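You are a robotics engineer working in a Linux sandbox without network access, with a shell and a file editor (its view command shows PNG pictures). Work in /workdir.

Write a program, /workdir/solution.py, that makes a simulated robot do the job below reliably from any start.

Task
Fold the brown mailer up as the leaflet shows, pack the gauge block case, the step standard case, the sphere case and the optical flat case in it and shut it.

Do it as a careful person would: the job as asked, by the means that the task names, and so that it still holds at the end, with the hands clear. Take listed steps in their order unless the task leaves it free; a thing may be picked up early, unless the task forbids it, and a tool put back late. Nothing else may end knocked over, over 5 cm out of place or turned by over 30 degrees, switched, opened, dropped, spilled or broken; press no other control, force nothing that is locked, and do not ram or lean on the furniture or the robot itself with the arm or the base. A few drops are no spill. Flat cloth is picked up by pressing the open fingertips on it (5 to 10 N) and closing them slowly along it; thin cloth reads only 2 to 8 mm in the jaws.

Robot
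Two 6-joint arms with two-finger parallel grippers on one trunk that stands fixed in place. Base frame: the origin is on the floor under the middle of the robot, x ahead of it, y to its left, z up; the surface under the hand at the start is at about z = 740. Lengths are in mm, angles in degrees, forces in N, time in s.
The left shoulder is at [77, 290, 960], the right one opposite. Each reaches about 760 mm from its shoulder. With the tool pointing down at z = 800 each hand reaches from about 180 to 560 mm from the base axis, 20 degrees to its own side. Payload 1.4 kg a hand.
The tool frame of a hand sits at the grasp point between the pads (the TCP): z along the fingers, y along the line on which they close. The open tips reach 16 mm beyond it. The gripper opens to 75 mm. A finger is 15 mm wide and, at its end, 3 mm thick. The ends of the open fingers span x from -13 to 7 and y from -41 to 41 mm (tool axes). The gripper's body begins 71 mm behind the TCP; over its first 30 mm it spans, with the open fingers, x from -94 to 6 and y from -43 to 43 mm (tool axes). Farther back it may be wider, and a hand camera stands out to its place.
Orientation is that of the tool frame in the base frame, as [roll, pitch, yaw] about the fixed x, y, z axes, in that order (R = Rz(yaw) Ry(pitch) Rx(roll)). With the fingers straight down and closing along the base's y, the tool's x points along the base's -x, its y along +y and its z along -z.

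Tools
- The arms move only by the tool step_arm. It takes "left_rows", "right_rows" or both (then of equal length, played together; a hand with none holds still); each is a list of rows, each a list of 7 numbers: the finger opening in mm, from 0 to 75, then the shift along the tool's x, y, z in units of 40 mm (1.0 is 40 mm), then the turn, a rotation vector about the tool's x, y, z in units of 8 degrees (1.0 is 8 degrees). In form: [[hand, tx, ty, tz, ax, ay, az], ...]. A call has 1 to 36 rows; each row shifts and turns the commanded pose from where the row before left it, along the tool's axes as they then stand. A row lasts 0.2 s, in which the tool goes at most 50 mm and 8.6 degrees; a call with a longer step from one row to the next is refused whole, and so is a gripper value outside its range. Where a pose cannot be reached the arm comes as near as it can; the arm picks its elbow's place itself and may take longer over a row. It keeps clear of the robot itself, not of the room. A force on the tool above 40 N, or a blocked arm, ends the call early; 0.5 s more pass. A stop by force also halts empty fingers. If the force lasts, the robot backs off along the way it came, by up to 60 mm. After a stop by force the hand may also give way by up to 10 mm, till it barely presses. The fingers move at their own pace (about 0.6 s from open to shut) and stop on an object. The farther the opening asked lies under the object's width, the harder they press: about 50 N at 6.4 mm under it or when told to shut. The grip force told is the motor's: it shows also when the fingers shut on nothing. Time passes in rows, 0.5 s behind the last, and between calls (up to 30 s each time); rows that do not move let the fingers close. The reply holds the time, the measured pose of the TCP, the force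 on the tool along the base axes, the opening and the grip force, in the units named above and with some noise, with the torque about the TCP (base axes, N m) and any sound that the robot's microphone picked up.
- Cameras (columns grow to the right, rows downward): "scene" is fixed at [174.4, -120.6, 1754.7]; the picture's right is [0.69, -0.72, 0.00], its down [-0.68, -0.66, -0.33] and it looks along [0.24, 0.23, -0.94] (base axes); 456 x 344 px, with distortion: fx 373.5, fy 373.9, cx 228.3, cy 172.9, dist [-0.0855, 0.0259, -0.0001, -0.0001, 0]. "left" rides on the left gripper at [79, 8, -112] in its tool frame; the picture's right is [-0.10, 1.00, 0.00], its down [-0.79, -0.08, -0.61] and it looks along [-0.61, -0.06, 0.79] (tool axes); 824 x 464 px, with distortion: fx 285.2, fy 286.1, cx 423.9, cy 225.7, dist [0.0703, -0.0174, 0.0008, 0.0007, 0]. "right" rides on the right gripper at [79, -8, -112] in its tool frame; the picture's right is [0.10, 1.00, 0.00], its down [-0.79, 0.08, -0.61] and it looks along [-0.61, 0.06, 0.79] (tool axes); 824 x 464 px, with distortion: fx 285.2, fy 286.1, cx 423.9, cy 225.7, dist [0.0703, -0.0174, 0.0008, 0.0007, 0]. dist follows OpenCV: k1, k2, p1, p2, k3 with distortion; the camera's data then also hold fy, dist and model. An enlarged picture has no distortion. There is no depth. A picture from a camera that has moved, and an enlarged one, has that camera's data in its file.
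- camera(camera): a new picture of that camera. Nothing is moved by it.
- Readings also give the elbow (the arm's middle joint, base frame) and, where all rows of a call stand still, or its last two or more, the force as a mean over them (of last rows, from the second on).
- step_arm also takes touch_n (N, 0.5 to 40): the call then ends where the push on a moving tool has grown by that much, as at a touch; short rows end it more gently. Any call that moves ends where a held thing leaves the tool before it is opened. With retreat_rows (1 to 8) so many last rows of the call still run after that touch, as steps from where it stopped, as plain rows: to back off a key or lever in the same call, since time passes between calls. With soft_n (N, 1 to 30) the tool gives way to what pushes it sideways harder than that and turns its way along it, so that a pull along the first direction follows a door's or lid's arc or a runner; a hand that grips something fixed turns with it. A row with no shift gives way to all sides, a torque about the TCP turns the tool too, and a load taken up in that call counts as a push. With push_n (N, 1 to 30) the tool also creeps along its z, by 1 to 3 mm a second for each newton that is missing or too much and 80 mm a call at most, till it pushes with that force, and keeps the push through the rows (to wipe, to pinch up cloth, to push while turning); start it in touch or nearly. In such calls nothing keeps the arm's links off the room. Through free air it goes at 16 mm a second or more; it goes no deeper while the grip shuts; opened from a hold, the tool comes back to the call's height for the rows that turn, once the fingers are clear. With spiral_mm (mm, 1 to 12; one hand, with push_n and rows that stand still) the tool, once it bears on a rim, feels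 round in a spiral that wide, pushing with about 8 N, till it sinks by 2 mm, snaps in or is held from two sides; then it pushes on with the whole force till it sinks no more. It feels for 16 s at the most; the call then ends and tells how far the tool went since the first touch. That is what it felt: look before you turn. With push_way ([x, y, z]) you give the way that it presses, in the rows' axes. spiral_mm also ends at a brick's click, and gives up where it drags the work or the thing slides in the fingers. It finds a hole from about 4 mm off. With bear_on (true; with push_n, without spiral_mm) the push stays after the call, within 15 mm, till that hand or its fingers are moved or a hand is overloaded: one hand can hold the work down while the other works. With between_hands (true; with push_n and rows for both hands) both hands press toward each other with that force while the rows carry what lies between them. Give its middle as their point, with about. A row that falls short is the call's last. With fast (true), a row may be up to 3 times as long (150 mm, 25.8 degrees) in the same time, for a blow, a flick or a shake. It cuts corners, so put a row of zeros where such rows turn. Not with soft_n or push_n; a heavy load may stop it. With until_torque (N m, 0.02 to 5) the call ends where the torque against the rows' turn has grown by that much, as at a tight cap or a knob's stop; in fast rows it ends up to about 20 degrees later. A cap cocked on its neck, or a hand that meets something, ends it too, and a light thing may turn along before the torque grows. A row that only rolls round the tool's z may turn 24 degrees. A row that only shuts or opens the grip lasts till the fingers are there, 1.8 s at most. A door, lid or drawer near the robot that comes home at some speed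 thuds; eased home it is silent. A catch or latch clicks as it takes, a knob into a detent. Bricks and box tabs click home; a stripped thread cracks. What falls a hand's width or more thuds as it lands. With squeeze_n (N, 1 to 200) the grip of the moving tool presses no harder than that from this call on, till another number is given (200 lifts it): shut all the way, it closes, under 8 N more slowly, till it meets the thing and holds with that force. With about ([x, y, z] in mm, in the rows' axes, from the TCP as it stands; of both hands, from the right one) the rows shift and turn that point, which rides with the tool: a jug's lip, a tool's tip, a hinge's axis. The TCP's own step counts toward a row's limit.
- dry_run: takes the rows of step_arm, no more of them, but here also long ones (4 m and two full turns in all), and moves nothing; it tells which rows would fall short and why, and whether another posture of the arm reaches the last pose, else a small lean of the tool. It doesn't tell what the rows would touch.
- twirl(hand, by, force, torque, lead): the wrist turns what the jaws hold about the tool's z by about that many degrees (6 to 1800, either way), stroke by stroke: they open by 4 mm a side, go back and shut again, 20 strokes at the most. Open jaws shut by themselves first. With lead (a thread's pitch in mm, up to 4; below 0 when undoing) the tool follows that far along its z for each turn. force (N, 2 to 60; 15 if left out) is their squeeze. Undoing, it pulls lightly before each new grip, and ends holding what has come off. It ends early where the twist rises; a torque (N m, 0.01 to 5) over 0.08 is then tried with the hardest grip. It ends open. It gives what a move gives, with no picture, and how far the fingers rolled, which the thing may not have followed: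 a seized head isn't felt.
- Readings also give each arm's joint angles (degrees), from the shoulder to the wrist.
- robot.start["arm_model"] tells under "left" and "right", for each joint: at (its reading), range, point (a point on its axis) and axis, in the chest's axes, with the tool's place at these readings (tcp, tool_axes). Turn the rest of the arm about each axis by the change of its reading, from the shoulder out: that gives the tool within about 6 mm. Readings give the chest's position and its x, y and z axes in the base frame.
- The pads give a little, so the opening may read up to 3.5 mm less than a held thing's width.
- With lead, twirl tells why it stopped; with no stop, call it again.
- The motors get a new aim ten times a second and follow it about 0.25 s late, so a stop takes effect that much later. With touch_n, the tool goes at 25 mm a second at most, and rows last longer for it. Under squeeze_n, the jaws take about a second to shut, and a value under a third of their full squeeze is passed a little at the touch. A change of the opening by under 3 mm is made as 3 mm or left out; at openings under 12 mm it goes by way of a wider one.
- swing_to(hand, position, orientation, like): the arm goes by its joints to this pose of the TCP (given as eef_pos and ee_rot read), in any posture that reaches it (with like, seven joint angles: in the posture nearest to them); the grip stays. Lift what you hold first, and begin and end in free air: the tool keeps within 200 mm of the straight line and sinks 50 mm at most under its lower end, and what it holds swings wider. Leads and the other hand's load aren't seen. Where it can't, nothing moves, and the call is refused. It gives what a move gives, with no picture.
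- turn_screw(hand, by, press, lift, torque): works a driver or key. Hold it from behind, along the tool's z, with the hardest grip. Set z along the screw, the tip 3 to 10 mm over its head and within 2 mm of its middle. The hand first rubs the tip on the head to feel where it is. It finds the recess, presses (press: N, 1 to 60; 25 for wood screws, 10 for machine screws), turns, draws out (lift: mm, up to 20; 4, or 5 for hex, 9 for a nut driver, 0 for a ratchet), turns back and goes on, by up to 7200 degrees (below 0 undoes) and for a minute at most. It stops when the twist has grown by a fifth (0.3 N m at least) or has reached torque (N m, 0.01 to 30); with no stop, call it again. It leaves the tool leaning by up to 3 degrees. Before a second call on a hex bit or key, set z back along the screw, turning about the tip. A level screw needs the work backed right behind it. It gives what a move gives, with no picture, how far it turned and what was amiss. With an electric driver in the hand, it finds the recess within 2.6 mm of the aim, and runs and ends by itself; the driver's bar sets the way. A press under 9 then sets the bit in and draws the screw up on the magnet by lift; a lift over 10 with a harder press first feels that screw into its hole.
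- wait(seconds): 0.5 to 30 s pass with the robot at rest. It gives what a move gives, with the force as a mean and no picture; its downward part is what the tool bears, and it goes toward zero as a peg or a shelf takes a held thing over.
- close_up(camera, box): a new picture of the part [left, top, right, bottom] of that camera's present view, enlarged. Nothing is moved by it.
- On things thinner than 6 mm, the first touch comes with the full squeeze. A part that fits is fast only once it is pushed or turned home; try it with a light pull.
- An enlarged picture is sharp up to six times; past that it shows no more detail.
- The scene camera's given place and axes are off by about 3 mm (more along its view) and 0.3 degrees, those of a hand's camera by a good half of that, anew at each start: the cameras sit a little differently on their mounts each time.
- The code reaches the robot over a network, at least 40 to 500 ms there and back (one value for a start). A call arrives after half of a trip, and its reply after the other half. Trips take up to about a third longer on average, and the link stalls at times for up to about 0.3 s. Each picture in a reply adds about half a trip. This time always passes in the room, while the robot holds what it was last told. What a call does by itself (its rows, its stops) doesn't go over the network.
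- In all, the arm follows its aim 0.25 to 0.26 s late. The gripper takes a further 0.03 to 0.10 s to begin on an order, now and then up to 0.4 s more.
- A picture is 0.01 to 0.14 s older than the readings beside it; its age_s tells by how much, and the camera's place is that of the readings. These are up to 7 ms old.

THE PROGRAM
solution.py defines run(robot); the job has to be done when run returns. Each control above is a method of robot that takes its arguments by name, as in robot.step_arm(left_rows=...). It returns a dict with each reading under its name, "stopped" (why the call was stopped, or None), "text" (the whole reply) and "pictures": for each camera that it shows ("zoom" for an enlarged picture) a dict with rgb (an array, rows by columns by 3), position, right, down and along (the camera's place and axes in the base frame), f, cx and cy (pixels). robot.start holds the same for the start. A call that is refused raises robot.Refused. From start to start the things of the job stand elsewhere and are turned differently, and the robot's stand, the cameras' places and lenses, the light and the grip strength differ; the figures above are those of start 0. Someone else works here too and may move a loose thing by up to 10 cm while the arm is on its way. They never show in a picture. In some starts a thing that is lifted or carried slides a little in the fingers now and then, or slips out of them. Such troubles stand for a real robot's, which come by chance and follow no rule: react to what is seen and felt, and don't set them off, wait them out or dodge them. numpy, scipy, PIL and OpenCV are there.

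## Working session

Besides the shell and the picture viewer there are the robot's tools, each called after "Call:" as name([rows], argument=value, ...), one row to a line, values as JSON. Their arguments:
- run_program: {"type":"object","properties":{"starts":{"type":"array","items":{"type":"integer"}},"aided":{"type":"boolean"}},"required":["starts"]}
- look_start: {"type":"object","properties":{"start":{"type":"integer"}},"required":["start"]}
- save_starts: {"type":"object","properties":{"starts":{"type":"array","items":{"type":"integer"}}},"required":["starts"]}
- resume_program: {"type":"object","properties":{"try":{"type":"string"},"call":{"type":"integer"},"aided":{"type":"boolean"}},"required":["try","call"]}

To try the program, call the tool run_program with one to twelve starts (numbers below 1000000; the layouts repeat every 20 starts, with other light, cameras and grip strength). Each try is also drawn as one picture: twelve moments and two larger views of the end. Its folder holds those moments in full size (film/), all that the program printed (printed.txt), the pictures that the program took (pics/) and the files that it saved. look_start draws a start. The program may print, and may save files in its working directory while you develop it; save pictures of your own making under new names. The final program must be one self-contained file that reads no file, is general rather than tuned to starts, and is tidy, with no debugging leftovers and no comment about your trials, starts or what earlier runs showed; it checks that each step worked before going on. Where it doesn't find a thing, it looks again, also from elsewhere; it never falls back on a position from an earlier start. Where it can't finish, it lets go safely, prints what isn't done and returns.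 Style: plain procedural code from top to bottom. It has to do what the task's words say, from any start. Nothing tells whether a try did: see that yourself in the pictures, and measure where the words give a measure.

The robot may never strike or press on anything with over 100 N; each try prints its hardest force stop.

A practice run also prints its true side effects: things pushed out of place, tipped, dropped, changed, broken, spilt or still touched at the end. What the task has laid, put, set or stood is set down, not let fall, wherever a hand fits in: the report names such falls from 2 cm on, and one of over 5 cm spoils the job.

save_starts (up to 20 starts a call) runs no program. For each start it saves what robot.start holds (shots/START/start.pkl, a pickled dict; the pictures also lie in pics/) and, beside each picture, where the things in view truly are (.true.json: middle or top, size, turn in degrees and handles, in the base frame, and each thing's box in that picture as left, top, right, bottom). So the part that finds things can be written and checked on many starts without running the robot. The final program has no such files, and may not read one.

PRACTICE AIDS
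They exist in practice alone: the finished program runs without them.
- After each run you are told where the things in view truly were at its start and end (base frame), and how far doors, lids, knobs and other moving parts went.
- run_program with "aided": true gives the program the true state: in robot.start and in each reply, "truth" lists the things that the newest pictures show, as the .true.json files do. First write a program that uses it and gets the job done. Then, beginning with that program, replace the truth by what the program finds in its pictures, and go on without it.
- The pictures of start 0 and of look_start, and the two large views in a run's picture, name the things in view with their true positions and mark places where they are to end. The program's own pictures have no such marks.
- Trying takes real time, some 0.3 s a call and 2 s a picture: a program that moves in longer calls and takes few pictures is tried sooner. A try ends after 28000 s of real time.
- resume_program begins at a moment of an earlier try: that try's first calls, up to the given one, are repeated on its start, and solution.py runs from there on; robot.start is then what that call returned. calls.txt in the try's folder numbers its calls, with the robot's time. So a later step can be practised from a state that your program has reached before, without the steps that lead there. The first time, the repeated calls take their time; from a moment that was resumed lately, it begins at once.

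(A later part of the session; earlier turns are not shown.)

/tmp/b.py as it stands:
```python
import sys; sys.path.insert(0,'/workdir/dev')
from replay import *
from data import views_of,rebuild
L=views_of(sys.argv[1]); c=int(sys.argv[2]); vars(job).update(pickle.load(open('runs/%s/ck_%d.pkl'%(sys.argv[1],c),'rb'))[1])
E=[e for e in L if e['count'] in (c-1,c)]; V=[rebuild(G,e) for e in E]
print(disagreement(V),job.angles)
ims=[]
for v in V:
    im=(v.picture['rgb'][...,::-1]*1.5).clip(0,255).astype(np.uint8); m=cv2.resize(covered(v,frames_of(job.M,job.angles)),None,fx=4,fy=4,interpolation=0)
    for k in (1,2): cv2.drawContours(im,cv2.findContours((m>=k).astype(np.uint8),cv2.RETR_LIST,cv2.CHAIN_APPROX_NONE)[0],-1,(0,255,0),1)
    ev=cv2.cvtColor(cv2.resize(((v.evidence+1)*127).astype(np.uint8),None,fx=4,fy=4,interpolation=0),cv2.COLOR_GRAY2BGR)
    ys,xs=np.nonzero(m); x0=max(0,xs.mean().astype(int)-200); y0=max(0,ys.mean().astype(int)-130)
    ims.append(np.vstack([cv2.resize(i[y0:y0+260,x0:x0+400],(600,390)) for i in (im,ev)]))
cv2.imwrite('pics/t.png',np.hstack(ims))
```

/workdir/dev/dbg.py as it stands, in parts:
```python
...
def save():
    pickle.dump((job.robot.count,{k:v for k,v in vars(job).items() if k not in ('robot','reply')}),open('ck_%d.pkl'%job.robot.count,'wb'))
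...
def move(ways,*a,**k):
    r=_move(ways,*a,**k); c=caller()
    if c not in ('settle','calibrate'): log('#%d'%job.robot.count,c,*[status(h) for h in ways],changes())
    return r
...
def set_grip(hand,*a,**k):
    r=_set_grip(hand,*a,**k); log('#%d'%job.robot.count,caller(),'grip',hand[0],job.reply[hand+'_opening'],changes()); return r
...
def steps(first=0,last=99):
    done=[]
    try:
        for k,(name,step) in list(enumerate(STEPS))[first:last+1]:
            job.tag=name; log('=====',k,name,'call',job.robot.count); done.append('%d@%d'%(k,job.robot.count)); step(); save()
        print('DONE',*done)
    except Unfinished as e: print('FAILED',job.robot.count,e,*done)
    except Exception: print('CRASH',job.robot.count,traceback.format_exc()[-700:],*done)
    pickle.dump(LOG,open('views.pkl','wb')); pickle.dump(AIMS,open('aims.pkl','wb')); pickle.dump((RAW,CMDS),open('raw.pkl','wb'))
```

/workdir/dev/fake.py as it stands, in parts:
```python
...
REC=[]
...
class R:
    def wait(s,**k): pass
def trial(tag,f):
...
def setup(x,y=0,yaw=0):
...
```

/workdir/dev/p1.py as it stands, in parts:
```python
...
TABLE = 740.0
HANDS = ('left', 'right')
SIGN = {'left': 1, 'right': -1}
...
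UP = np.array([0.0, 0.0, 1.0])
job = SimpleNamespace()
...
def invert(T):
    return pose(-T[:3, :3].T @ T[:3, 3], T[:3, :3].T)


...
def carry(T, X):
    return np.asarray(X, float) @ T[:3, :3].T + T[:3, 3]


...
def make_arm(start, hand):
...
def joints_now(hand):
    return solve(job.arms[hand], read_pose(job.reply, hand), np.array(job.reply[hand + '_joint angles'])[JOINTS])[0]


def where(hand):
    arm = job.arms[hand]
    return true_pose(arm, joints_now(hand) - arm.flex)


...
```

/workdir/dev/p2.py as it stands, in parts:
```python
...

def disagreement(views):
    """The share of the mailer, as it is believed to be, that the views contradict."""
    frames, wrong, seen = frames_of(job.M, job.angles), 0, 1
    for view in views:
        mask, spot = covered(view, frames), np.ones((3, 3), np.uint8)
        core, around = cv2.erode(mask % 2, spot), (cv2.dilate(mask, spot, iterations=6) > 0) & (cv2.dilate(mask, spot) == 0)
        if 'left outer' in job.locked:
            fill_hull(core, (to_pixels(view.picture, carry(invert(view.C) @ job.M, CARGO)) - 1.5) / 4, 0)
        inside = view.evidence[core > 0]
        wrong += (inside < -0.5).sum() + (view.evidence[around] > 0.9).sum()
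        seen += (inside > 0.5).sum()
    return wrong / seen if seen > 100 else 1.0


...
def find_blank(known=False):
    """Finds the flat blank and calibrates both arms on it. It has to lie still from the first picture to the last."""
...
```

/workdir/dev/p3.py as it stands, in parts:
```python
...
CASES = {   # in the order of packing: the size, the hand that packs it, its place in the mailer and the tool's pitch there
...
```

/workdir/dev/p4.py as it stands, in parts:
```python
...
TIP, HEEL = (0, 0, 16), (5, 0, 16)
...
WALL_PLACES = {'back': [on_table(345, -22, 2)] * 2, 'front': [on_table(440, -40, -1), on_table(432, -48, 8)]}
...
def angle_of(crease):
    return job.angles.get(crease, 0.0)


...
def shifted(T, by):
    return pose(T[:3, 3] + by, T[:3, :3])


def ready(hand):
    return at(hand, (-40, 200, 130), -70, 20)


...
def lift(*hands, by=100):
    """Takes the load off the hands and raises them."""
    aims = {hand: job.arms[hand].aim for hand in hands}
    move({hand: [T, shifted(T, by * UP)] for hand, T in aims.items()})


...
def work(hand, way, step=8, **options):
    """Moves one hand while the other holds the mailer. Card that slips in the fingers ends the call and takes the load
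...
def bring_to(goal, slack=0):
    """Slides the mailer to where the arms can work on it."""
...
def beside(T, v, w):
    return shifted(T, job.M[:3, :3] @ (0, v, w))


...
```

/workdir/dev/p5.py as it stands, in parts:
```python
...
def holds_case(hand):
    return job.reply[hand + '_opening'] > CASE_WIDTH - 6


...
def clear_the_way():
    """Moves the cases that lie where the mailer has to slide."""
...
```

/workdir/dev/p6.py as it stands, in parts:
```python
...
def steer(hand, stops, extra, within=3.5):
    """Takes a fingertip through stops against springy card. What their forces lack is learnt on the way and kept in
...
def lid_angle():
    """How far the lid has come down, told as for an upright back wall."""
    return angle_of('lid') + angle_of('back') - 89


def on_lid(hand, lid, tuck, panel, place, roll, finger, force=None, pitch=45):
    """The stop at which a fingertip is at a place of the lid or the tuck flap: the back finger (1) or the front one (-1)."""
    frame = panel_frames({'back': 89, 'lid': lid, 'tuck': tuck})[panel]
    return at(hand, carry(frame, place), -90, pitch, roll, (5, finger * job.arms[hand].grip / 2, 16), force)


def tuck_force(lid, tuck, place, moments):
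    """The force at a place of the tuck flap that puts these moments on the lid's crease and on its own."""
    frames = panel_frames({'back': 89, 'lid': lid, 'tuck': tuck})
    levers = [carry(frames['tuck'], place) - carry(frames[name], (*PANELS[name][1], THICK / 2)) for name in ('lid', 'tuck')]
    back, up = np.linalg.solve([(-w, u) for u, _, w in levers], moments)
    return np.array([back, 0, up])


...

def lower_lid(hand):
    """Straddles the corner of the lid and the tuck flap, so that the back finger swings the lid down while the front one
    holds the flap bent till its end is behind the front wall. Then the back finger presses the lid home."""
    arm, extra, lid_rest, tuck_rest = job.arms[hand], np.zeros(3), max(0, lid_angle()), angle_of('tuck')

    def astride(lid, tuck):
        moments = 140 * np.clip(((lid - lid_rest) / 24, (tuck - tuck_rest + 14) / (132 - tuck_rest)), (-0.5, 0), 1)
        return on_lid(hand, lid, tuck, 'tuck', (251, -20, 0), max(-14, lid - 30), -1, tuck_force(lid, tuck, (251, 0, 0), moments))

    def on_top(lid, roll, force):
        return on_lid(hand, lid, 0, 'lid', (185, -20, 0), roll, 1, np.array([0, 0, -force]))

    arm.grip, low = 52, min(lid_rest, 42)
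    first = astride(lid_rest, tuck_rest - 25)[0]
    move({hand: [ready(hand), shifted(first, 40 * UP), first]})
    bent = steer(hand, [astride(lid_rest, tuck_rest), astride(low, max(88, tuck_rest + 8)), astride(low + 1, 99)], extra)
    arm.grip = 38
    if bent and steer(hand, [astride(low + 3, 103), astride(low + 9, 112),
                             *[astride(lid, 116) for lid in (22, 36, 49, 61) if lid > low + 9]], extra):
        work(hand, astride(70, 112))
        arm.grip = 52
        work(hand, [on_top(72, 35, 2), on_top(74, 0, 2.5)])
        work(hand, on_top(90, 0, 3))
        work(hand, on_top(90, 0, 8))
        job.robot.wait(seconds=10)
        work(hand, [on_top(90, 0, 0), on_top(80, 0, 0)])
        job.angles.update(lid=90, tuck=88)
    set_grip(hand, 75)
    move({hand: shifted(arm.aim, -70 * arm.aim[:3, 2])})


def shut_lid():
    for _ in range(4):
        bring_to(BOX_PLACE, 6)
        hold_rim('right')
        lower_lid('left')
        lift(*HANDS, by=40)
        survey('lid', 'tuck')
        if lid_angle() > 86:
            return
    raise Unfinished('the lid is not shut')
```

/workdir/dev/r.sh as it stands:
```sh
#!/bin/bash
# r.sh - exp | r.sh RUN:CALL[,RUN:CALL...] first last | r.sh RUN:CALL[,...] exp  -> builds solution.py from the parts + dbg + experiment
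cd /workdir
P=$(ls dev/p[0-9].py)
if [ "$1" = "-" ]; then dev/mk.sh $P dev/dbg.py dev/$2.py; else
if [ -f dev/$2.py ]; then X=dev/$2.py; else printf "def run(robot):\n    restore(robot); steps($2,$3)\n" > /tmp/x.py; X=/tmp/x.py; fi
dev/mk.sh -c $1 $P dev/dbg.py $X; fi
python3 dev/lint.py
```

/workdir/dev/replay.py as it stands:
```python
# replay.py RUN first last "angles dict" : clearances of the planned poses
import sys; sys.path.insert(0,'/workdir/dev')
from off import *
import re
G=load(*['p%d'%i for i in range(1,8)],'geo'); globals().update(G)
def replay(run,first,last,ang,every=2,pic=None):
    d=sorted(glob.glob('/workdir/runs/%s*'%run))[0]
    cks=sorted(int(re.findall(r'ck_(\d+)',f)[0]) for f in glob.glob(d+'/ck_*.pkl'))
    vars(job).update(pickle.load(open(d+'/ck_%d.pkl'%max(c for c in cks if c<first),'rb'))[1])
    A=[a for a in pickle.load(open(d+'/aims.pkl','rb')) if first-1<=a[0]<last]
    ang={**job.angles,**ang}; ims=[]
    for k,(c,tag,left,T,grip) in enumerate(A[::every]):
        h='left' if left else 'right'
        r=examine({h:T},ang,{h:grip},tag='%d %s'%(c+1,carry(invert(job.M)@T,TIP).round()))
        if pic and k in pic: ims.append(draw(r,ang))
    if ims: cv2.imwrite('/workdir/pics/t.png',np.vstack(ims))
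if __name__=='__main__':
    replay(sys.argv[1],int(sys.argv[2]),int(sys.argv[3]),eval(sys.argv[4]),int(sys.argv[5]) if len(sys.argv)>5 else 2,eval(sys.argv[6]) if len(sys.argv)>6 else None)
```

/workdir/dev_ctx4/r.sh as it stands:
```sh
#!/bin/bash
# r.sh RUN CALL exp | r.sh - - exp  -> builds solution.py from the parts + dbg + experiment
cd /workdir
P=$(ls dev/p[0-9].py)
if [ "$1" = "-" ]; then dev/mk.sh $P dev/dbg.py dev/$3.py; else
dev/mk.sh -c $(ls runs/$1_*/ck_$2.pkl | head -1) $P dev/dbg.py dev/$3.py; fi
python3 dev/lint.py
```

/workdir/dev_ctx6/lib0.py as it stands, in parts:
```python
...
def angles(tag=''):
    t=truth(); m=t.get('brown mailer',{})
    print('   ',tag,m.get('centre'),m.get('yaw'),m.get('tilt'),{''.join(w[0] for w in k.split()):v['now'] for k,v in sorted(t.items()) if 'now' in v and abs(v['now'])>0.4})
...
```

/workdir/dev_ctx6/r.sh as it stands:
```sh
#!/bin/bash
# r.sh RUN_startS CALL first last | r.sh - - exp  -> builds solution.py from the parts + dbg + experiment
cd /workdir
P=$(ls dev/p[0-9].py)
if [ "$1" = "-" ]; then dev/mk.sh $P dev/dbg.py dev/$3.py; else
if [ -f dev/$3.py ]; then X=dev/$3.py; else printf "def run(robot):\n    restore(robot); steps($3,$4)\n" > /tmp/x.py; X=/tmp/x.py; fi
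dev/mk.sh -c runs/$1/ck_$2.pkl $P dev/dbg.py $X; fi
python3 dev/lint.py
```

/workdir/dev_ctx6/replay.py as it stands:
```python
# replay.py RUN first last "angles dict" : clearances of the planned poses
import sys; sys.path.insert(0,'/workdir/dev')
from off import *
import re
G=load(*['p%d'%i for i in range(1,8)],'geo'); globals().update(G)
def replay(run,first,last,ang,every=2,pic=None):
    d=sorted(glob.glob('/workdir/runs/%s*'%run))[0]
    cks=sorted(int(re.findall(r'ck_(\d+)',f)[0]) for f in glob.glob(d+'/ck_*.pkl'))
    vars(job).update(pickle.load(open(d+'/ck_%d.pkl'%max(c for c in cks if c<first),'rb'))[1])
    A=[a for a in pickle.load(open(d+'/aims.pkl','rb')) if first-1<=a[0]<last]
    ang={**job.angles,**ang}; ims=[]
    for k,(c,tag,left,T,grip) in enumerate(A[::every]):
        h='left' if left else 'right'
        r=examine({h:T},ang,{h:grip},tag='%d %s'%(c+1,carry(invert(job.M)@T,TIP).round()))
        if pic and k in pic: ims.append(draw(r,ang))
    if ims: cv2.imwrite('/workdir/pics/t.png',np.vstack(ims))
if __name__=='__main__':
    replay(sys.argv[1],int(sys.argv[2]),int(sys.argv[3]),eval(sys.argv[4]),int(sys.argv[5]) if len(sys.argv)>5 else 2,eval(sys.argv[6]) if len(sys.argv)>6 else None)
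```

View /workdir/pics/t.png

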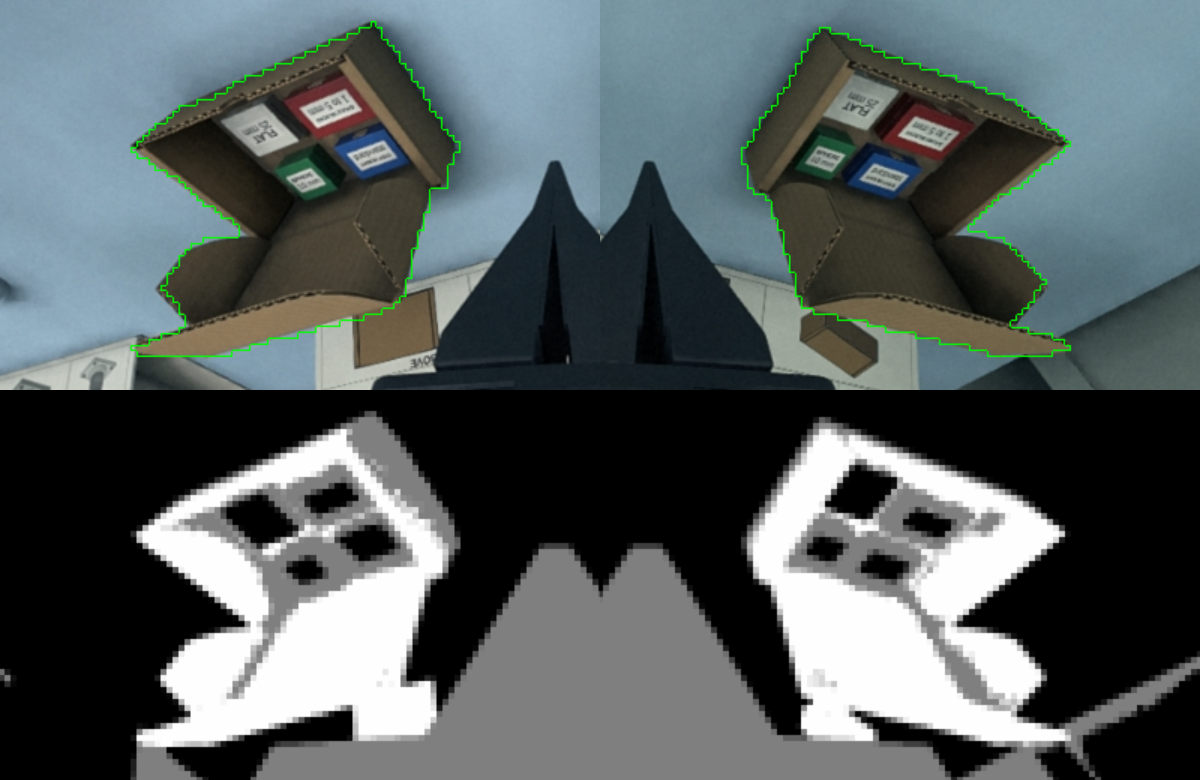

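```bash
cd /workdir; python3 - <<'E'
s=open('dev/p2.py').read()
s=s.replace('''def disagreement(views):''','''def near_table(view):
    """The part of a view's evidence that shows the table on this side of the leaflet, whose drawings are brown too."""
    rows, columns = np.indices(view.evidence.shape) * 4
    rays = np.dstack([columns - view.picture['cx'], rows - view.picture['cy'], 0 * rows + view.picture['f']]) @ view.C[:3, :3].T
    return rays[..., 0] * (view.C[2, 3] - TABLE) < rays[..., 2] * (view.C[0, 3] - 630)


def disagreement(views):''')
s=s.replace("(view.evidence[around] > 0.9).sum()","(view.evidence[around & near_table(view)] > 0.9).sum()")
open('dev/p2.py','w').write(s)
s=open('dev/p6.py').read()
i=s.index('def lower_lid('); j=s.index('def shut_lid(')
s=s[:i]+'''def lower_lid(hand):
    """Straddles the corner of the lid and the tuck flap, so that the back finger swings the lid down while the front one
    holds the flap bent till its end is behind the front wall. Then the back finger presses the lid home."""
    arm, extra, lid_rest, tuck_rest = job.arms[hand], np.zeros(3), max(0, lid_angle()), angle_of('tuck')

    def astride(lid, tuck):
        moments = 150 * np.clip(((lid - lid_rest) / 18, (tuck - tuck_rest + 14) / (140 - tuck_rest)), (-0.5, 0), 1)
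        return on_lid(hand, lid, tuck, 'tuck', (249, -20, 0), max(-14, lid - 30), -1, tuck_force(lid, tuck, (249, 0, 0), moments))

    def on_top(lid, roll, force):
        return on_lid(hand, lid, 0, 'lid', (185, -20, 0), roll, 1, np.array([0, 0, -force]))

    arm.grip, low = 52, min(lid_rest, 42)
    first = astride(lid_rest, tuck_rest - 25)[0]
    move({hand: [ready(hand), shifted(first, 40 * UP), first]})
    bent = steer(hand, [astride(lid_rest, tuck_rest), astride(low, max(88, tuck_rest + 8)), astride(low + 1, 99)], extra)
    arm.grip = 36
    if bent and steer(hand, [astride(low + 3, 103), astride(low + 9, 110),
                             *[astride(lid, 114) for lid in (20, 33, 46, 58, 68) if lid > low + 9]], extra):
        for lid, roll, arm.grip in ((72, 26, 42), (77, 8, 60), (88, 0, 64)):
            steer(hand, [on_top(lid, roll, 2.5)], extra)
        work(hand, on_top(90, 0, 8))
        job.robot.wait(seconds=10)
        work(hand, [on_top(90, 0, 0), on_top(80, 0, 0)])
        job.angles.update(lid=90, tuck=88)
    set_grip(hand, 75)
    move({hand: shifted(arm.aim, -70 * arm.aim[:3, 2])})


'''+s[j:]
open('dev/p6.py','w').write(s)
E
python3 /tmp/b.py 073_start7 726; cat dev/p5.py dev/p3.py
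```

```text
0.000547945205479452 {'left front ear': 90, 'left back ear': 90, 'left outer': 90, 'left top': 82, 'left inner': 98, 'right front ear': 90, 'right back ear': 90, 'right outer': 90, 'right top': 82, 'right inner': 98, 'lid': np.float64(-4.363098735968621), 'tuck': np.float64(65.82218470012238), 'right wing': np.float64(95.14847387914948), 'left wing': np.float64(95.68296413506211), 'back': np.float64(92.03623166128595), 'front': np.float64(88.90054497547756)}


# ---------------------------------------------------------------- the map of the table

def cells_within(points):
    mask = np.zeros(MAP_X.shape, np.uint8)
    fill_hull(mask, (np.asarray(points)[:, 1::-1] - (MAP_Y[0, 0], MAP_X[0, 0])) / CELL)
    return mask


def grown(mask, by):
    return cv2.dilate(mask, cv2.getStructuringElement(cv2.MORPH_ELLIPSE, (2 * int(by / CELL) + 1,) * 2))


def case_cells(name):
    return cells_within(carry(job.cases[name], case_corners(name)))


def mailer_cells(M):
    points = placed(frames_of(M, job.angles), OUTLINE, OUTLINE_OWNER)
    return np.max([cells_within(points[OUTLINE_OWNER == k]) for k in range(len(NAMES))], 0)


def best_spot(views, name):
    """The pose of a case that the views bear out best, or None."""
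    found = [(T, fit) for view in views for T, fit in spot_case(view, name)
             if fit > 0.6 and all(apart(T, wrong)[0] > 20 for wrong in job.mistaken.get(name, []))]
    support = [sum(fit - 0.55 for other, fit in found if apart(other, T)[0] < 15) + own / 2 for T, own in found]
    return found[np.argmax(support)][0] if found and max(support) > 0.48 else None


def view_table():
    """Looks the table over from both sides: finds the cases, and maps where it is bare and where other things stand."""
    views = []
    for hand in HANDS:
        job.arms[hand].grip = 0
    for x, y, pitch in ((290, 240, -3), (400, 350, 10), (470, 190, 15)):
        move({hand: [pose([x, SIGN[hand] * y, 985], attitude(0, pitch))] * 2 for hand in HANDS}, step=40)
        views += [look(hand) for hand in HANDS]
    job.cases = {name: T for name in CASES if name not in job.packed and (T := best_spot(views, name)) is not None}
    bare = np.any([bare_table(view) for view in views], 0).astype(np.uint8)
    bare = cv2.morphologyEx(bare, cv2.MORPH_OPEN, np.ones((3, 3)))
    top = cells_within(np.c_[MAP_X[bare > 0], MAP_Y[bare > 0]])
    job.free = top & (bare | grown(np.max([mailer_cells(job.M), *map(case_cells, job.cases)], 0), 20))
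    things = cv2.morphologyEx(top & ~job.free & 1, cv2.MORPH_OPEN, np.ones((5, 5)))
    job.clearance = cv2.distanceTransform(1 - things, cv2.DIST_L2, 5) * CELL


def find_case(name):
    """Looks for a case all over the table, if need be from other places."""
    view_table()
    for x, y, yaw in ((330, 400, -40), (460, 220, 0), (330, 120, 30), (260, 330, -90)):
        for hand in HANDS:
            if name not in job.cases:
                move({hand: [pose([x, SIGN[hand] * y, 990], attitude(SIGN[hand] * yaw, 10))] * 2}, step=40)
                T = best_spot([look(hand)], name)
                move({hand: parked(hand)}, step=40)
                if T is not None:
                    job.cases[name] = T
    if name not in job.cases:
        raise Unfinished(f'the {name} was not found')


# ---------------------------------------------------------------- handling the cases

HAND_RIM = np.array([(x, s * y, z) for s in (1, 0, -1) for x, y, z in
                     ((0, 42, 16), (-50, 50, -35), (-94, 54, -62), (-44, 54, -62), (6, 54, -62), (50, 12, -118), (98, 22, -105))])


def turn_about_up(yaw):
    return pose((0, 0, 0), turn(UP, yaw))


def grip_on_case(yaw, pitch):
    """The tool's pose in a case's frame."""
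    return turn_about_up(yaw) @ tool_at((2 - pitch / 5, 0, 6), attitude(0, pitch), HEEL)


def width_across(name, yaw):
    return CASE_WIDTH if yaw % 180 else CASES[name].length


def finger_room(name, T, yaw):
    """How far the open fingertips stay from the other cases."""
    spread = min(width_across(name, yaw) + 18, 75) / 2 + 4
    tips = carry(T @ turn_about_up(yaw), [(x, y, 0) for x in (-20, 0, 15) for y in (-spread, spread)])
    gaps = [np.linalg.norm(np.maximum(np.abs(carry(invert(place), tips)[:, :2]) - case_corners(other)[-1, :2], 0), axis=1).min()
            for other, place in job.cases.items() if other != name]
    return min(gaps, default=100)


def hand_room(T):
    """How far the low parts of a hand stay from the other things on the table and from the standing parts of the mailer."""
    points = carry(T, HAND_RIM)
    cells = (points[points[:, 2] < TABLE + 110, 1::-1] - (MAP_Y[0, 0], MAP_X[0, 0])) / CELL
    card = placed(frames_of(job.M, job.angles), OUTLINE, OUTLINE_OWNER)
    gaps = np.linalg.norm(card[card[:, 2] > TABLE + 20, None, :2] - points[:, :2], axis=2)
    return min(sample(job.clearance, cells[None]).min(), gaps.min(initial=100))


def strain(name, place, hand, yaw, pitch):
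    """How badly a grip suits a case at a place: zero where the arm reaches it easily and the hand is clear of all."""
    T = place @ grip_on_case(yaw, pitch)
    reach = min(ease(hand, T), ease(hand, shifted(T, 100 * UP)))
    return (max(18 - reach, 0) + max(-3 * reach, 0) + 3 * max(6 - finger_room(name, place, yaw), 0)
            + max(25 - hand_room(T), 0))


def pick_case(name, hand, yaw, pitch):
    """Takes a case after a last look at it. Gives the tool's pose in the case's frame, or None if it was not there."""
    arm, width, grip, start = job.arms[hand], width_across(name, yaw), grip_on_case(yaw, pitch), job.cases[name]
    arm.grip = 75
    high = shifted(start @ grip, 170 * UP)
    move({hand: [high, *[shifted(start @ grip, 90 * UP)] * 2]}, step=40)
    T, fit = fit_case(look(hand), name, lambda x: moved(start, x), [(0, 0, 0), (0, 0, 25), (0, 0, -25)], (4, 4, 8))
    if fit > 0.6 and apart(T, start)[0] < 25 and apart(T, start)[1] < 40:
        job.cases[name] = T
        arm.grip = min(width + 18, 75)
        move({hand: [shifted(T @ grip, height * UP) for height in (45, 25)]})
        settle(hand)
        move({hand: [T @ grip] * 2}, step=6)
        settle(hand, within=2)
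        set_grip(hand, 0, squeeze_n=35)
        if width - 5 < job.reply[hand + '_opening'] < width + 3:
            return invert(T) @ where(hand)
        set_grip(hand, min(width + 18, 75), squeeze_n=200)
    else:
        job.mistaken[name] = [*job.mistaken.get(name, [])[-1:], start]
    move({hand: high})
    return None


def holds_case(hand):
    return job.reply[hand + '_opening'] > CASE_WIDTH - 6


def carry_case(hand, stops):
    """Takes the case in a hand through the stops. Tells whether it stayed in the fingers."""
    for stop in stops:
        if not move({hand: stop}, step=20) and holds_case(hand):
            move({hand: stop}, step=20)
        if not holds_case(hand):
            set_grip(hand, 75, squeeze_n=200)
            lift(hand, by=max(0, TABLE + 170 - job.arms[hand].aim[2, 3]))
            return False
    return True


def put_case(name, hand, grip, goal, height):
    """Carries a case at a height to the goal and sets it down. Tells whether it got there in the fingers."""
    there, width = goal @ grip, job.reply[hand + '_opening']
    if not carry_case(hand, [[shifted(there, height * UP)] * 2]):
        return False
    view, now = look(hand), where(hand)
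    T, fit = fit_case(view, name, lambda x: nudge(now, np.array([x[0], 0, x[1], 0, 0, 0])) @ invert(grip), [(0, 0)], (3, 3))
    if fit > 0.3:
        there = goal @ invert(T) @ now
    move({hand: shifted(there, min(height, 70) * UP)})
    settle(hand)
    move({hand: shifted(there, 10 * UP)}, step=10)
    settle(hand, within=1.5)
    move({hand: [there, (there, -3 * UP, TIP), (there, -3 * UP, TIP)]}, step=4)
    seated = holds_case(hand) and apart(where(hand), there)[0] < 14
    move({hand: (there, -1.5 * UP, TIP)})
    set_grip(hand, min(width + 8, 75), squeeze_n=200)
    move({hand: shifted(there, 40 * UP)}, step=10)
    move({hand: shifted(there, 110 * UP)})
    job.cases[name] = goal
    return seated


# ---------------------------------------------------------------- making room

def sliding_area():
    """The cells that the mailer and the hand on it pass over on the way to the first work place."""
    return grown(np.max([mailer_cells(blend(job.M, WALL_PLACES['back'][0], s)) for s in np.linspace(0, 1.1, 8)], 0), 20)


def folding_area():
    """The cells that the mailer covers while it is folded, and those that the hands come low over."""
    parts = [cells_within(carry(BOX_PLACE, [(u, v, 0) for u in us for v in (-half, half)]))
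             for us, half in (((-220, 105), 350), ((-220, 400), 180))]
    return np.max([*parts, *[grown(mailer_cells(place), 20) for place in WALL_PLACES['front']]], 0)


def packing_grips(name):
    case = CASES[name]
    return [(case.hand, yaw, case.pitch) for yaw in ((0, 90, 180, 270) if case.length == CASE_WIDTH else (0, 180))]


def free_places(name, area):
    """The places outside the area that have room for a case and the fingers, the handiest first."""
    case, free = CASES[name], job.free.copy()
    for other in job.cases:
        if other != name:
            free &= 1 - grown(case_cells(other), 5)
    size = np.array([CASE_WIDTH, case.length]) / 2
    fits = [cv2.erode(mask, np.ones(2 * np.ceil((size + margin) / CELL).astype(int) + 1, np.uint8), borderValue=0)
            for mask, margin in ((free, (5, 15)), (1 - area, (0, 0)))]
    places = np.c_[MAP_X[fits[0] & fits[1] > 0], MAP_Y[fits[0] & fits[1] > 0]]
    handy, picked = np.array([530, SIGN[case.hand] * 200]), []
    for place in places[np.argsort(np.linalg.norm((places - handy) * (1.5, 1), axis=1))]:
        if len(picked) < 25 and all(np.abs(place - other).max() > 12 for other in picked):
            picked.append(place)
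    return [on_table(*place, 0) for place in picked]


def plan_move(name, area):
    """How to move a case out of an area: the strain, the grip and the goal. At the goal it can be taken for packing."""
    grips = [(hand, yaw, pitch) for hand in HANDS for yaw in (0, 90, 180, 270) for pitch in (0, 12, 25, 38)
             if SIGN[hand] * job.cases[name][1, 3] > -80]
    picks = sorted((strain(name, job.cases[name], *grip) + 2 * bool(grip[1] % 180), grip) for grip in grips)[:6]
    best = (np.inf, None, None)
    for rank, goal in enumerate(free_places(name, area)):
        cost = rank / 5 + strain(name, goal, *packing_grips(name)[0])
        for effort, (hand, yaw, pitch) in picks:
            for turned in {-yaw, -yaw + 90, -yaw - 90} if yaw % 180 else {-yaw}:
                if cost + effort < best[0] and (turned % 180 == 0 or CASES[name].length == CASE_WIDTH):
                    place = goal @ turn_about_up(turned)
                    total = cost + effort + strain(name, place, hand, yaw, pitch)
                    if total < best[0]:
                        best = (total, (hand, yaw, pitch), place)
    return best


def move_case(name, areas):
    """Takes a case out of the first of the areas, or where that is too hard, out of the next."""
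    for _ in range(5):
        if name not in job.cases:
            find_case(name)
        plans = [plan_move(name, area) for area in areas]
        _, (effort, grip, goal) = min(enumerate(plans), key=lambda plan: plan[1][0] + 12 * plan[0])
        if effort > 60:
            raise Unfinished(f'there is no room for the {name} to wait')
        hand, held = grip[0], pick_case(name, *grip)
        if held is not None and carry_case(hand, [shifted(job.arms[hand].aim, 36 * UP)]) and put_case(name, hand, held, goal, 36):
            return
        find_case(name)
    raise Unfinished(f'the {name} could not be moved aside')


def lies_in(name, area):
    if name not in job.cases:
        find_case(name)
    return (case_cells(name) & area).any()


def clear_the_way():
    """Moves the cases that lie where the mailer has to slide."""
    view_table()
    area = sliding_area()
    for name in CASES:
        if lies_in(name, area):
            move_case(name, [area | folding_area(), area])
    survey()


def make_room():
    """Moves the cases out of the way of the folding, to where they can be taken for packing."""
    view_table()
    area = folding_area() | grown(mailer_cells(job.M), 10)
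    for name in CASES:
        if lies_in(name, area) or min(strain(name, job.cases[name], *grip) for grip in packing_grips(name)) > 5:
            move_case(name, [area])
    survey()


# ---------------------------------------------------------------- packing

def seat_of(name):
    return job.M @ pose((CASES[name].u, CASES[name].v, THICK))


def in_box(T):
    u, v, _ = carry(invert(job.M), T[:3, 3])
    return abs(u) < 45 and abs(v) < 70


def put_in_box(name, hand, yaw, held):
    """Carries a case round the lid's wing and over the side wall, and sets it down in its seat."""
    def over(u, v, w):
        return job.M @ pose((u, v, w)) @ turn_about_up(-yaw) @ held

    case, side = CASES[name], SIGN[hand] * 215
    u, v, _ = carry(invert(job.M), job.cases[name][:3, 3])
    if not carry_case(hand, [[shifted(job.arms[hand].aim, 36 * UP), over(u, max(v, side, key=abs), 36), over(case.u - 15, side, 36)]]):
        return False
    if not glance(OTHER[hand]):
        survey(hands=(OTHER[hand],))
    return (carry_case(hand, [[over(case.u - 15, side, 60), over(case.u - 15, side * 0.75, 80), over(case.u - 15, case.v, 80)]])
            and put_case(name, hand, held, seat_of(name) @ turn_about_up(-yaw), 77))


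def pack_case(name):
    for _ in range(7):
        bring_to(BOX_PLACE, 12)
        if name not in job.cases:
            find_case(name)
        if in_box(job.cases[name]):
            job.packed[name] = invert(job.M) @ job.cases.pop(name)
            return
        effort, (hand, yaw, pitch) = min((strain(name, job.cases[name], *grip), grip) for grip in packing_grips(name))
        if effort > 15:
            move_case(name, [grown(mailer_cells(job.M), 90)])
        else:
            held = pick_case(name, hand, yaw, pitch)
            if held is None or not put_in_box(name, hand, yaw, held):
                del job.cases[name]
        survey()
    raise Unfinished(f'the {name} could not be packed')


# ---------------------------------------------------------------- finding the cases

CASE_WIDTH = 36.0
CASES = {   # in the order of packing: the size, the hand that packs it, its place in the mailer and the tool's pitch there
    'step standard case': SimpleNamespace(length=50.0, height=18.0, hand='left', u=25, v=27, pitch=40),
    'sphere case': SimpleNamespace(length=36.0, height=24.0, hand='right', u=25, v=-33, pitch=40),
    'gauge block case': SimpleNamespace(length=58.0, height=20.0, hand='left', u=-17, v=27, pitch=20),
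    'optical flat case': SimpleNamespace(length=42.0, height=18.0, hand='right', u=-17, v=-36, pitch=20)}
CELL = 5.0
MAP_X, MAP_Y = np.meshgrid(np.arange(100, 850, CELL), np.arange(-700, 700, CELL), indexing='ij')


def case_corners(name):
    """The frame of a case lies under its middle, with y along its length."""
    case = CASES[name]
    return np.array([(x * CASE_WIDTH / 2, y * case.length / 2, z) for z in (0, case.height) for x in (-1, 1) for y in (-1, 1)])


def case_colours(view, name):
    """Where a view shows the colour of a case, and where it shows the white of a label."""
    warm, green, light = view.warm, view.green, view.light
    white = (warm > 0.09) & (warm < 0.47) & (np.abs(green) < 0.15) & (light > 0.25)
    own = {'gauge block case': (green < -0.15) & (warm > -0.2), 'step standard case': (warm < -0.38) & (green < 0.25),
           'sphere case': green > 0.2 - 0.1 * np.minimum(warm, 0), 'optical flat case': white}[name]
    return own & (light > 0.1), white


def fit_case(view, name, pose_at, starts, steps):
    """Lays a case's outline on its colour, from each of the starts. Gives its pose and how well it fits, up to 1."""
    own, white = case_colours(view, name)
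    corners, inward = case_corners(name), invert(view.C)
    middle = carry(inward @ pose_at(starts[0]), corners.mean(0))
    zoom, centre = middle[2] / view.picture['f'] * 1.4, to_pixels(view.picture, middle)
    grid = (np.stack(np.meshgrid(np.arange(200), np.arange(200)), -1) - 100) / zoom + centre
    inside = ((grid > 0) & (grid < own.shape[::-1])).all(-1)
    own, white, other, ground = [sample(mask.astype(np.float32), grid) * inside for mask in (
        own, white, ~own & ~white & (view.light > 0), view.card | (view.warm < 0.09) & (np.abs(view.green) < 0.14) & (view.light > 0.3))]

    def cover(x, points):
        mask = np.zeros((200, 200), np.uint8)
        fill_hull(mask, (to_pixels(view.picture, carry(inward @ pose_at(x), points)) - centre) * zoom + 100)
        return mask

    evidence, label = own - other, corners[4:] * (0.55, 0.55, 1)
    x, _ = max((climb(lambda x: cv2.mean(evidence * cover(x, corners) + (white - 1) * cover(x, label))[0], x, steps, 4)
                for x in starts), key=lambda found: found[1])
    body = cover(x, corners)
    around = cv2.dilate(body, np.ones((17, 17), np.uint8)) - cv2.dilate(body, np.ones((5, 5), np.uint8))
    filled = cv2.morphologyEx(np.maximum(own, white), cv2.MORPH_CLOSE, np.ones((7, 7), np.uint8))
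    light = sample(view.light, grid)
    ink, paper = np.percentile(light[cover(x, label) > 0], (10, 80)) if cover(x, label).any() and around.any() else (0, 0)
    if paper == 0:
        return pose_at(x), 0
    return pose_at(x), min(cv2.mean(filled, body)[0], cv2.mean(own, body)[0] / 0.4, cv2.mean(white, cover(x, label))[0] ** 2,
                           cv2.mean(ground, around)[0] + 0.3, 1 - cv2.mean(own, around)[0], 4.5 * (1 - ink / paper),
                           paper / max(np.percentile(light[around > 0], 70), 0.1) - 0.42)


def spot_case(view, name):
    """The poses at which a view may show a case, each with how well it fits."""
    own = cv2.morphologyEx(case_colours(view, name)[0].astype(np.uint8), cv2.MORPH_OPEN, np.ones((3, 3), np.uint8))
    _, _, stats, centres = cv2.connectedComponentsWithStats(cv2.morphologyEx(own, cv2.MORPH_CLOSE, np.ones((5, 5), np.uint8)))
    found, picture = [], view.picture
    lens = np.array([[picture['f'], 0, picture['cx']], [0, picture['fy'], picture['cy']], [0, 0, 1]])
    for area, centre in zip(stats[1:, 4], centres[1:]):
        ray = view.C[:3, :3] @ np.r_[cv2.undistortPoints(centre[None], lens, np.array(picture['dist'], float)).ravel(), 1]
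        depth = (TABLE + CASES[name].height / 2 - view.C[2, 3]) / min(ray[2], -0.01)
        x, y, _ = view.C[:3, 3] + depth * ray
        if 150 < x < 800 and abs(y) < 600 and unit(ray)[2] < -0.5 and 400 < area * (depth / picture['f']) ** 2 < 6000:
            found.append(fit_case(view, name, lambda p: on_table(*p), [(x, y, yaw) for yaw in (0, 45, 90, 135)], (4, 4, 12)))
    return found


def bare_table(view):
    """The cells of the map that a view shows as bare table top."""
    X = carry(invert(view.C), np.stack([MAP_X, MAP_Y, np.full_like(MAP_X, TABLE)], -1))
    pixels = to_pixels(view.picture, X)
    contrast = cv2.morphologyEx(np.log(view.light + 0.05), cv2.MORPH_GRADIENT, np.ones((5, 5)))
    table = (view.warm > -0.2) & (view.warm < 0.08) & (np.abs(view.green) < 0.08) & (view.light > 0.55) & (contrast < 0.12)
    inside = (np.hypot(X[..., 0], X[..., 1]) < 1.7 * X[..., 2]) & ((pixels > 0) & (pixels < table.shape[::-1])).all(-1)
    return inside & (sample(table.astype(np.float32), pixels) > 0.5)
```

```bash
cd /workdir; cat > dev/p7.py <<'E'


# ---------------------------------------------------------------- the job

def fetch_blank():
    clear_the_way()
    bring_to(WALL_PLACES['back'][0])
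    find_blank(known=True)


STEPS = [
    ('finding the mailer', find_blank),
    ('bringing the mailer into reach', fetch_blank),
    ('making room', make_room),
    ('the back wall', raise_wall, 'back'),
    ('the front wall', raise_wall, 'front'),
    ('the ears', fold_ears),
    ('the right side wall', fold_side, 'right'),
    ('the left side wall', fold_side, 'left'),
    *[('packing the ' + name, pack_case, name) for name in CASES],
    ('the wings', fold_wings),
    ('the tuck flap', fold_tuck),
    ('shutting the lid', shut_lid)]


def begin(robot):
    job.robot, job.reply = robot, robot.start
    job.arms = {hand: make_arm(robot.start, hand) for hand in HANDS}
    job.angles, job.tints, job.cases, job.packed, job.mistaken, job.locked, job.heard = {}, {}, {}, {}, {}, {}, ''


def let_go():
    """Sets down what a hand still holds, opens both hands and raises them."""
    for hand, arm in job.arms.items():
        arm.load, arm.q, arm.aim = np.zeros(6), joints_now(hand), where(hand)
        if arm.grip == 0 and holds_case(hand):
            move({hand: shifted(arm.aim, (TABLE + 8 - carry(arm.aim, TIP)[2]) * UP)}, step=8, touch_n=8)
        set_grip(hand, 75, squeeze_n=200)
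        lift(hand, by=max(0, TABLE + 200 - arm.aim[2, 3]))


def run(robot):
    begin(robot)
    for number, (_, step, *arguments) in enumerate(STEPS):
        try:
            step(*arguments)
        except (Unfinished, robot.Refused) as trouble:
            print(f'Stopped: {trouble}. Not done:', ', '.join(name for name, *_ in STEPS[number:]))
            let_go()
            return
    print('The mailer is folded, packed and shut.')
E
python3 - <<'E'
s=open('dev/dbg.py').read()
s=s.replace("for k,(name,step) in list","for k,(name,step,*args) in list").replace("; step(); save()","; step(*args); save()")
open('dev/dbg.py','w').write(s)
E
cat dev/fake.py; cat dev/lint.py
```

```text
# fake.py: runs motion-only steps on a robot without physics; reports joint room and the commanded camera's x
import sys; sys.path.insert(0,'/workdir/dev')
from replay import *
np.set_printoptions(precision=0,suppress=True,linewidth=200)
REC=[]
_cf=G['command_for']
def cf(arm,T,load):
    C=_cf(arm,T,load); q=arm.q; qc=solve(arm,C,q)[0]
    short=apart(true_pose(arm,q),T)[0]
    room=-short if short>1 else min(min((x-arm.limits[:,0]).min(),(arm.limits[:,1]-x).min(),x[2]-12) for x in (q,qc))
    cam=carry(C,(98,0,-121)); REC.append((arm is job.arms['left'],room,cam[0]-np.interp(abs(cam[1]),(130,210,300),(175,147,100)),T,q)); return C
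def play(commands,**k):
    for h in commands:
        job.arms[h].command=commands[h][-1]; job.reply[h+'_opening']=2.4 if not job.arms[h].grip else job.arms[h].grip
    return True
G.update(command_for=cf,play=play,settle=lambda *a,**k:None,glance=lambda h:True,survey=lambda *a,**k:None,where=lambda h:job.arms[h].aim)
class R:
    def wait(s,**k): pass
def trial(tag,f):
    for h in HANDS:
        job.arms[h].q=solve_true(job.arms[h],lookout(h),Q0)[0]; job.arms[h].aim=lookout(h); job.arms[h].load=np.zeros(6)
    REC.clear(); f()
    out=[]
    for left in (True,False):
        r=[x for x in REC if x[0]==left]
        if r: w=min(r,key=lambda x:x[1]); out.append('%s room %3.0f trunk %3.0f'%('RL'[left],w[1],min(x[2] for x in r)))
    print('  %-12s'%tag,' | '.join(out))
def setup(x,y=0,yaw=0):
    offline(x,y,yaw); job.robot=R(); job.reply={'stopped':None}; job.heard=''; job.doubt={}; job.locked={}
if __name__=='__main__':
  for x in (408,):
    setup(x); print(x); job.angles={'back':74,'front':76}
    trial('hold',lambda:[hold_floor(h,20,3.5) for h in HANDS])
    trial('ears',lambda:[(move({h:ready(h)}),fold_ear(h,w)) for h in HANDS for w in ('front','back')])
    trial('nudge back',lambda:[(move({h:ready(h)}),nudge_back(h)) for h in HANDS])
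    trial('nudge front',lambda:[(move({h:ready(h)}),nudge_front(h)) for h in HANDS])
    trial('crease',lambda:[crease_side(h) for h in HANDS])
    trial('roll',lambda:[roll_side(h) for h in HANDS])
    trial('lock28',lambda:[move({h:by_side(h,84.8,15,0,0,28,0)}) for h in HANDS])
    trial('gripwall',lambda:[grip_wall(h) for h in HANDS])
    trial('wing',lambda:[fold_wing(h,150) for h in HANDS])
    trial('tuck',lambda:crease_tuck('right'))
    trial('rim',lambda:hold_rim('right'))
    trial('lid',lambda:(move({'left':ready('left')}),bend_tuck('left'),lower_lid('left')))
# undefined global names in solution.py
import dis,builtins,types
src=open('/workdir/solution.py').read(); g={}; code=compile(src,'solution.py','exec'); exec(code,g)
def walk(c):
    for i in dis.get_instructions(c):
        if i.opname=='LOAD_GLOBAL' and i.argval not in g and not hasattr(builtins,i.argval): print('UNDEFINED',i.argval,'in',c.co_name)
    for k in c.co_consts:
        if isinstance(k,types.CodeType): walk(k)
walk(code); print('built' if 'run' in g else 'NO RUN',len(src.splitlines()),'lines')
```

```bash
cd /workdir; sed -i "s/trial('lid',lambda:(move({'left':ready('left')}),bend_tuck('left'),lower_lid('left')))/job.angles.update(back=89,lid=0,tuck=68); trial('lid',lambda:lower_lid('left')); job.angles.update(back=89,lid=55,tuck=68); trial('lid again',lambda:lower_lid('left'))/; s/    trial('gripwall'/    job.angles.update(back=89); trial('gripwall'/" dev/fake.py; python3 dev/fake.py; dev/r.sh - all; mkdir -p dev_ctx8; cp dev/p?.py dev/dbg.py dev_ctx8/
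```

```text
408
  hold         L room  24 trunk  26 | R room  24 trunk  26
  ears         L room  20 trunk 155 | R room  20 trunk 155
  nudge back   L room  13 trunk 156 | R room  13 trunk 156
  nudge front  L room  20 trunk  83 | R room  20 trunk  83
  crease       L room  26 trunk  58 | R room  26 trunk  58
  roll         L room  24 trunk  64 | R room  24 trunk  64
  lock28       L room  25 trunk  13 | R room  25 trunk  13
  gripwall     L room  25 trunk  21 | R room  25 trunk  21
  wing         L room   7 trunk 155 | R room   7 trunk 155
  tuck         R room   8 trunk 156
  rim          R room  23 trunk  39
  lid          L room  -3 trunk 156
  lid again    L room  20 trunk 156
built 1904 lines
```

```bash
cd /workdir; cat > /tmp/a.py <<'E'
import sys; sys.path.insert(0,'/workdir/dev')
from fake import *
setup(408); job.angles.update(back=89,lid=0,tuck=68); trial('lid',lambda:lower_lid('left'))
for r in REC:
    if r[1]<14: print(round(r[1]),carry(invert(job.M)@r[3],TIP),r[4])
E
python3 /tmp/a.py
```

```text
  lid          L room  -3 trunk 155
9 [ 51.   1. 215.] [ 25.  51.  37.  79.  47. -52.]
-3 [ 62. -24. 226.] [ 26.  58.  24.  82.  44. -50.]
-1 [ 62. -24. 206.] [ 26.  60.  24.  81.  44. -51.]
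10 [ 62. -24. 186.] [ 26.  59.  30.  78.  44. -52.]
```

```bash
cd /workdir; python3 - <<'E'
s=open('dev/p6.py').read()
s=s.replace("move({hand: [ready(hand), shifted(first, 40 * UP), first]})","move({hand: [ready(hand), beside(first, 130 * SIGN[hand], 25), shifted(first, 25 * UP), first]})")
open('dev/p6.py','w').write(s)
E
python3 /tmp/a.py; dev/r.sh - all
```

```text
  lid          L room  -2 trunk 155
10 [ 45. 122. 197.] [ 12.  39.  62.  78.  47. -69.]
0 [ 62. 106. 211.] [ 12.  48.  45.  88.  43. -72.]
0 [ 62.  80. 211.] [ 15.  51.  40.  88.  43. -69.]
2 [ 62.  54. 211.] [ 18.  52.  37.  86.  43. -64.]
2 [ 62.  28. 211.] [ 21.  55.  32.  86.  43. -60.]
2 [ 62.   2. 211.] [ 24.  59.  24.  86.  43. -56.]
-2 [ 62. -24. 211.] [ 26.  59.  24.  82.  44. -51.]
10 [ 62. -24. 186.] [ 26.  59.  30.  78.  44. -52.]
built 1904 lines
```

```bash
cd /workdir; python3 - <<'E'
s=open('dev/p6.py').read()
s=s.replace("""        return on_lid(hand, lid, tuck, 'tuck', (249, -20, 0), max(-14, lid - 30), -1, tuck_force(lid, tuck, (249, 0, 0), moments))
""","""        place, roll = (249, -20, 0), max(lid - 30, np.interp(tuck, (45, 100), (5, -14)))
        return on_lid(hand, lid, tuck, 'tuck', place, roll, -1, tuck_force(lid, tuck, place, moments))
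""")
open('dev/p6.py','w').write(s)
E
python3 /tmp/a.py; dev/r.sh - all
```

```text
  lid          L room  20 trunk 155
built 1905 lines
```

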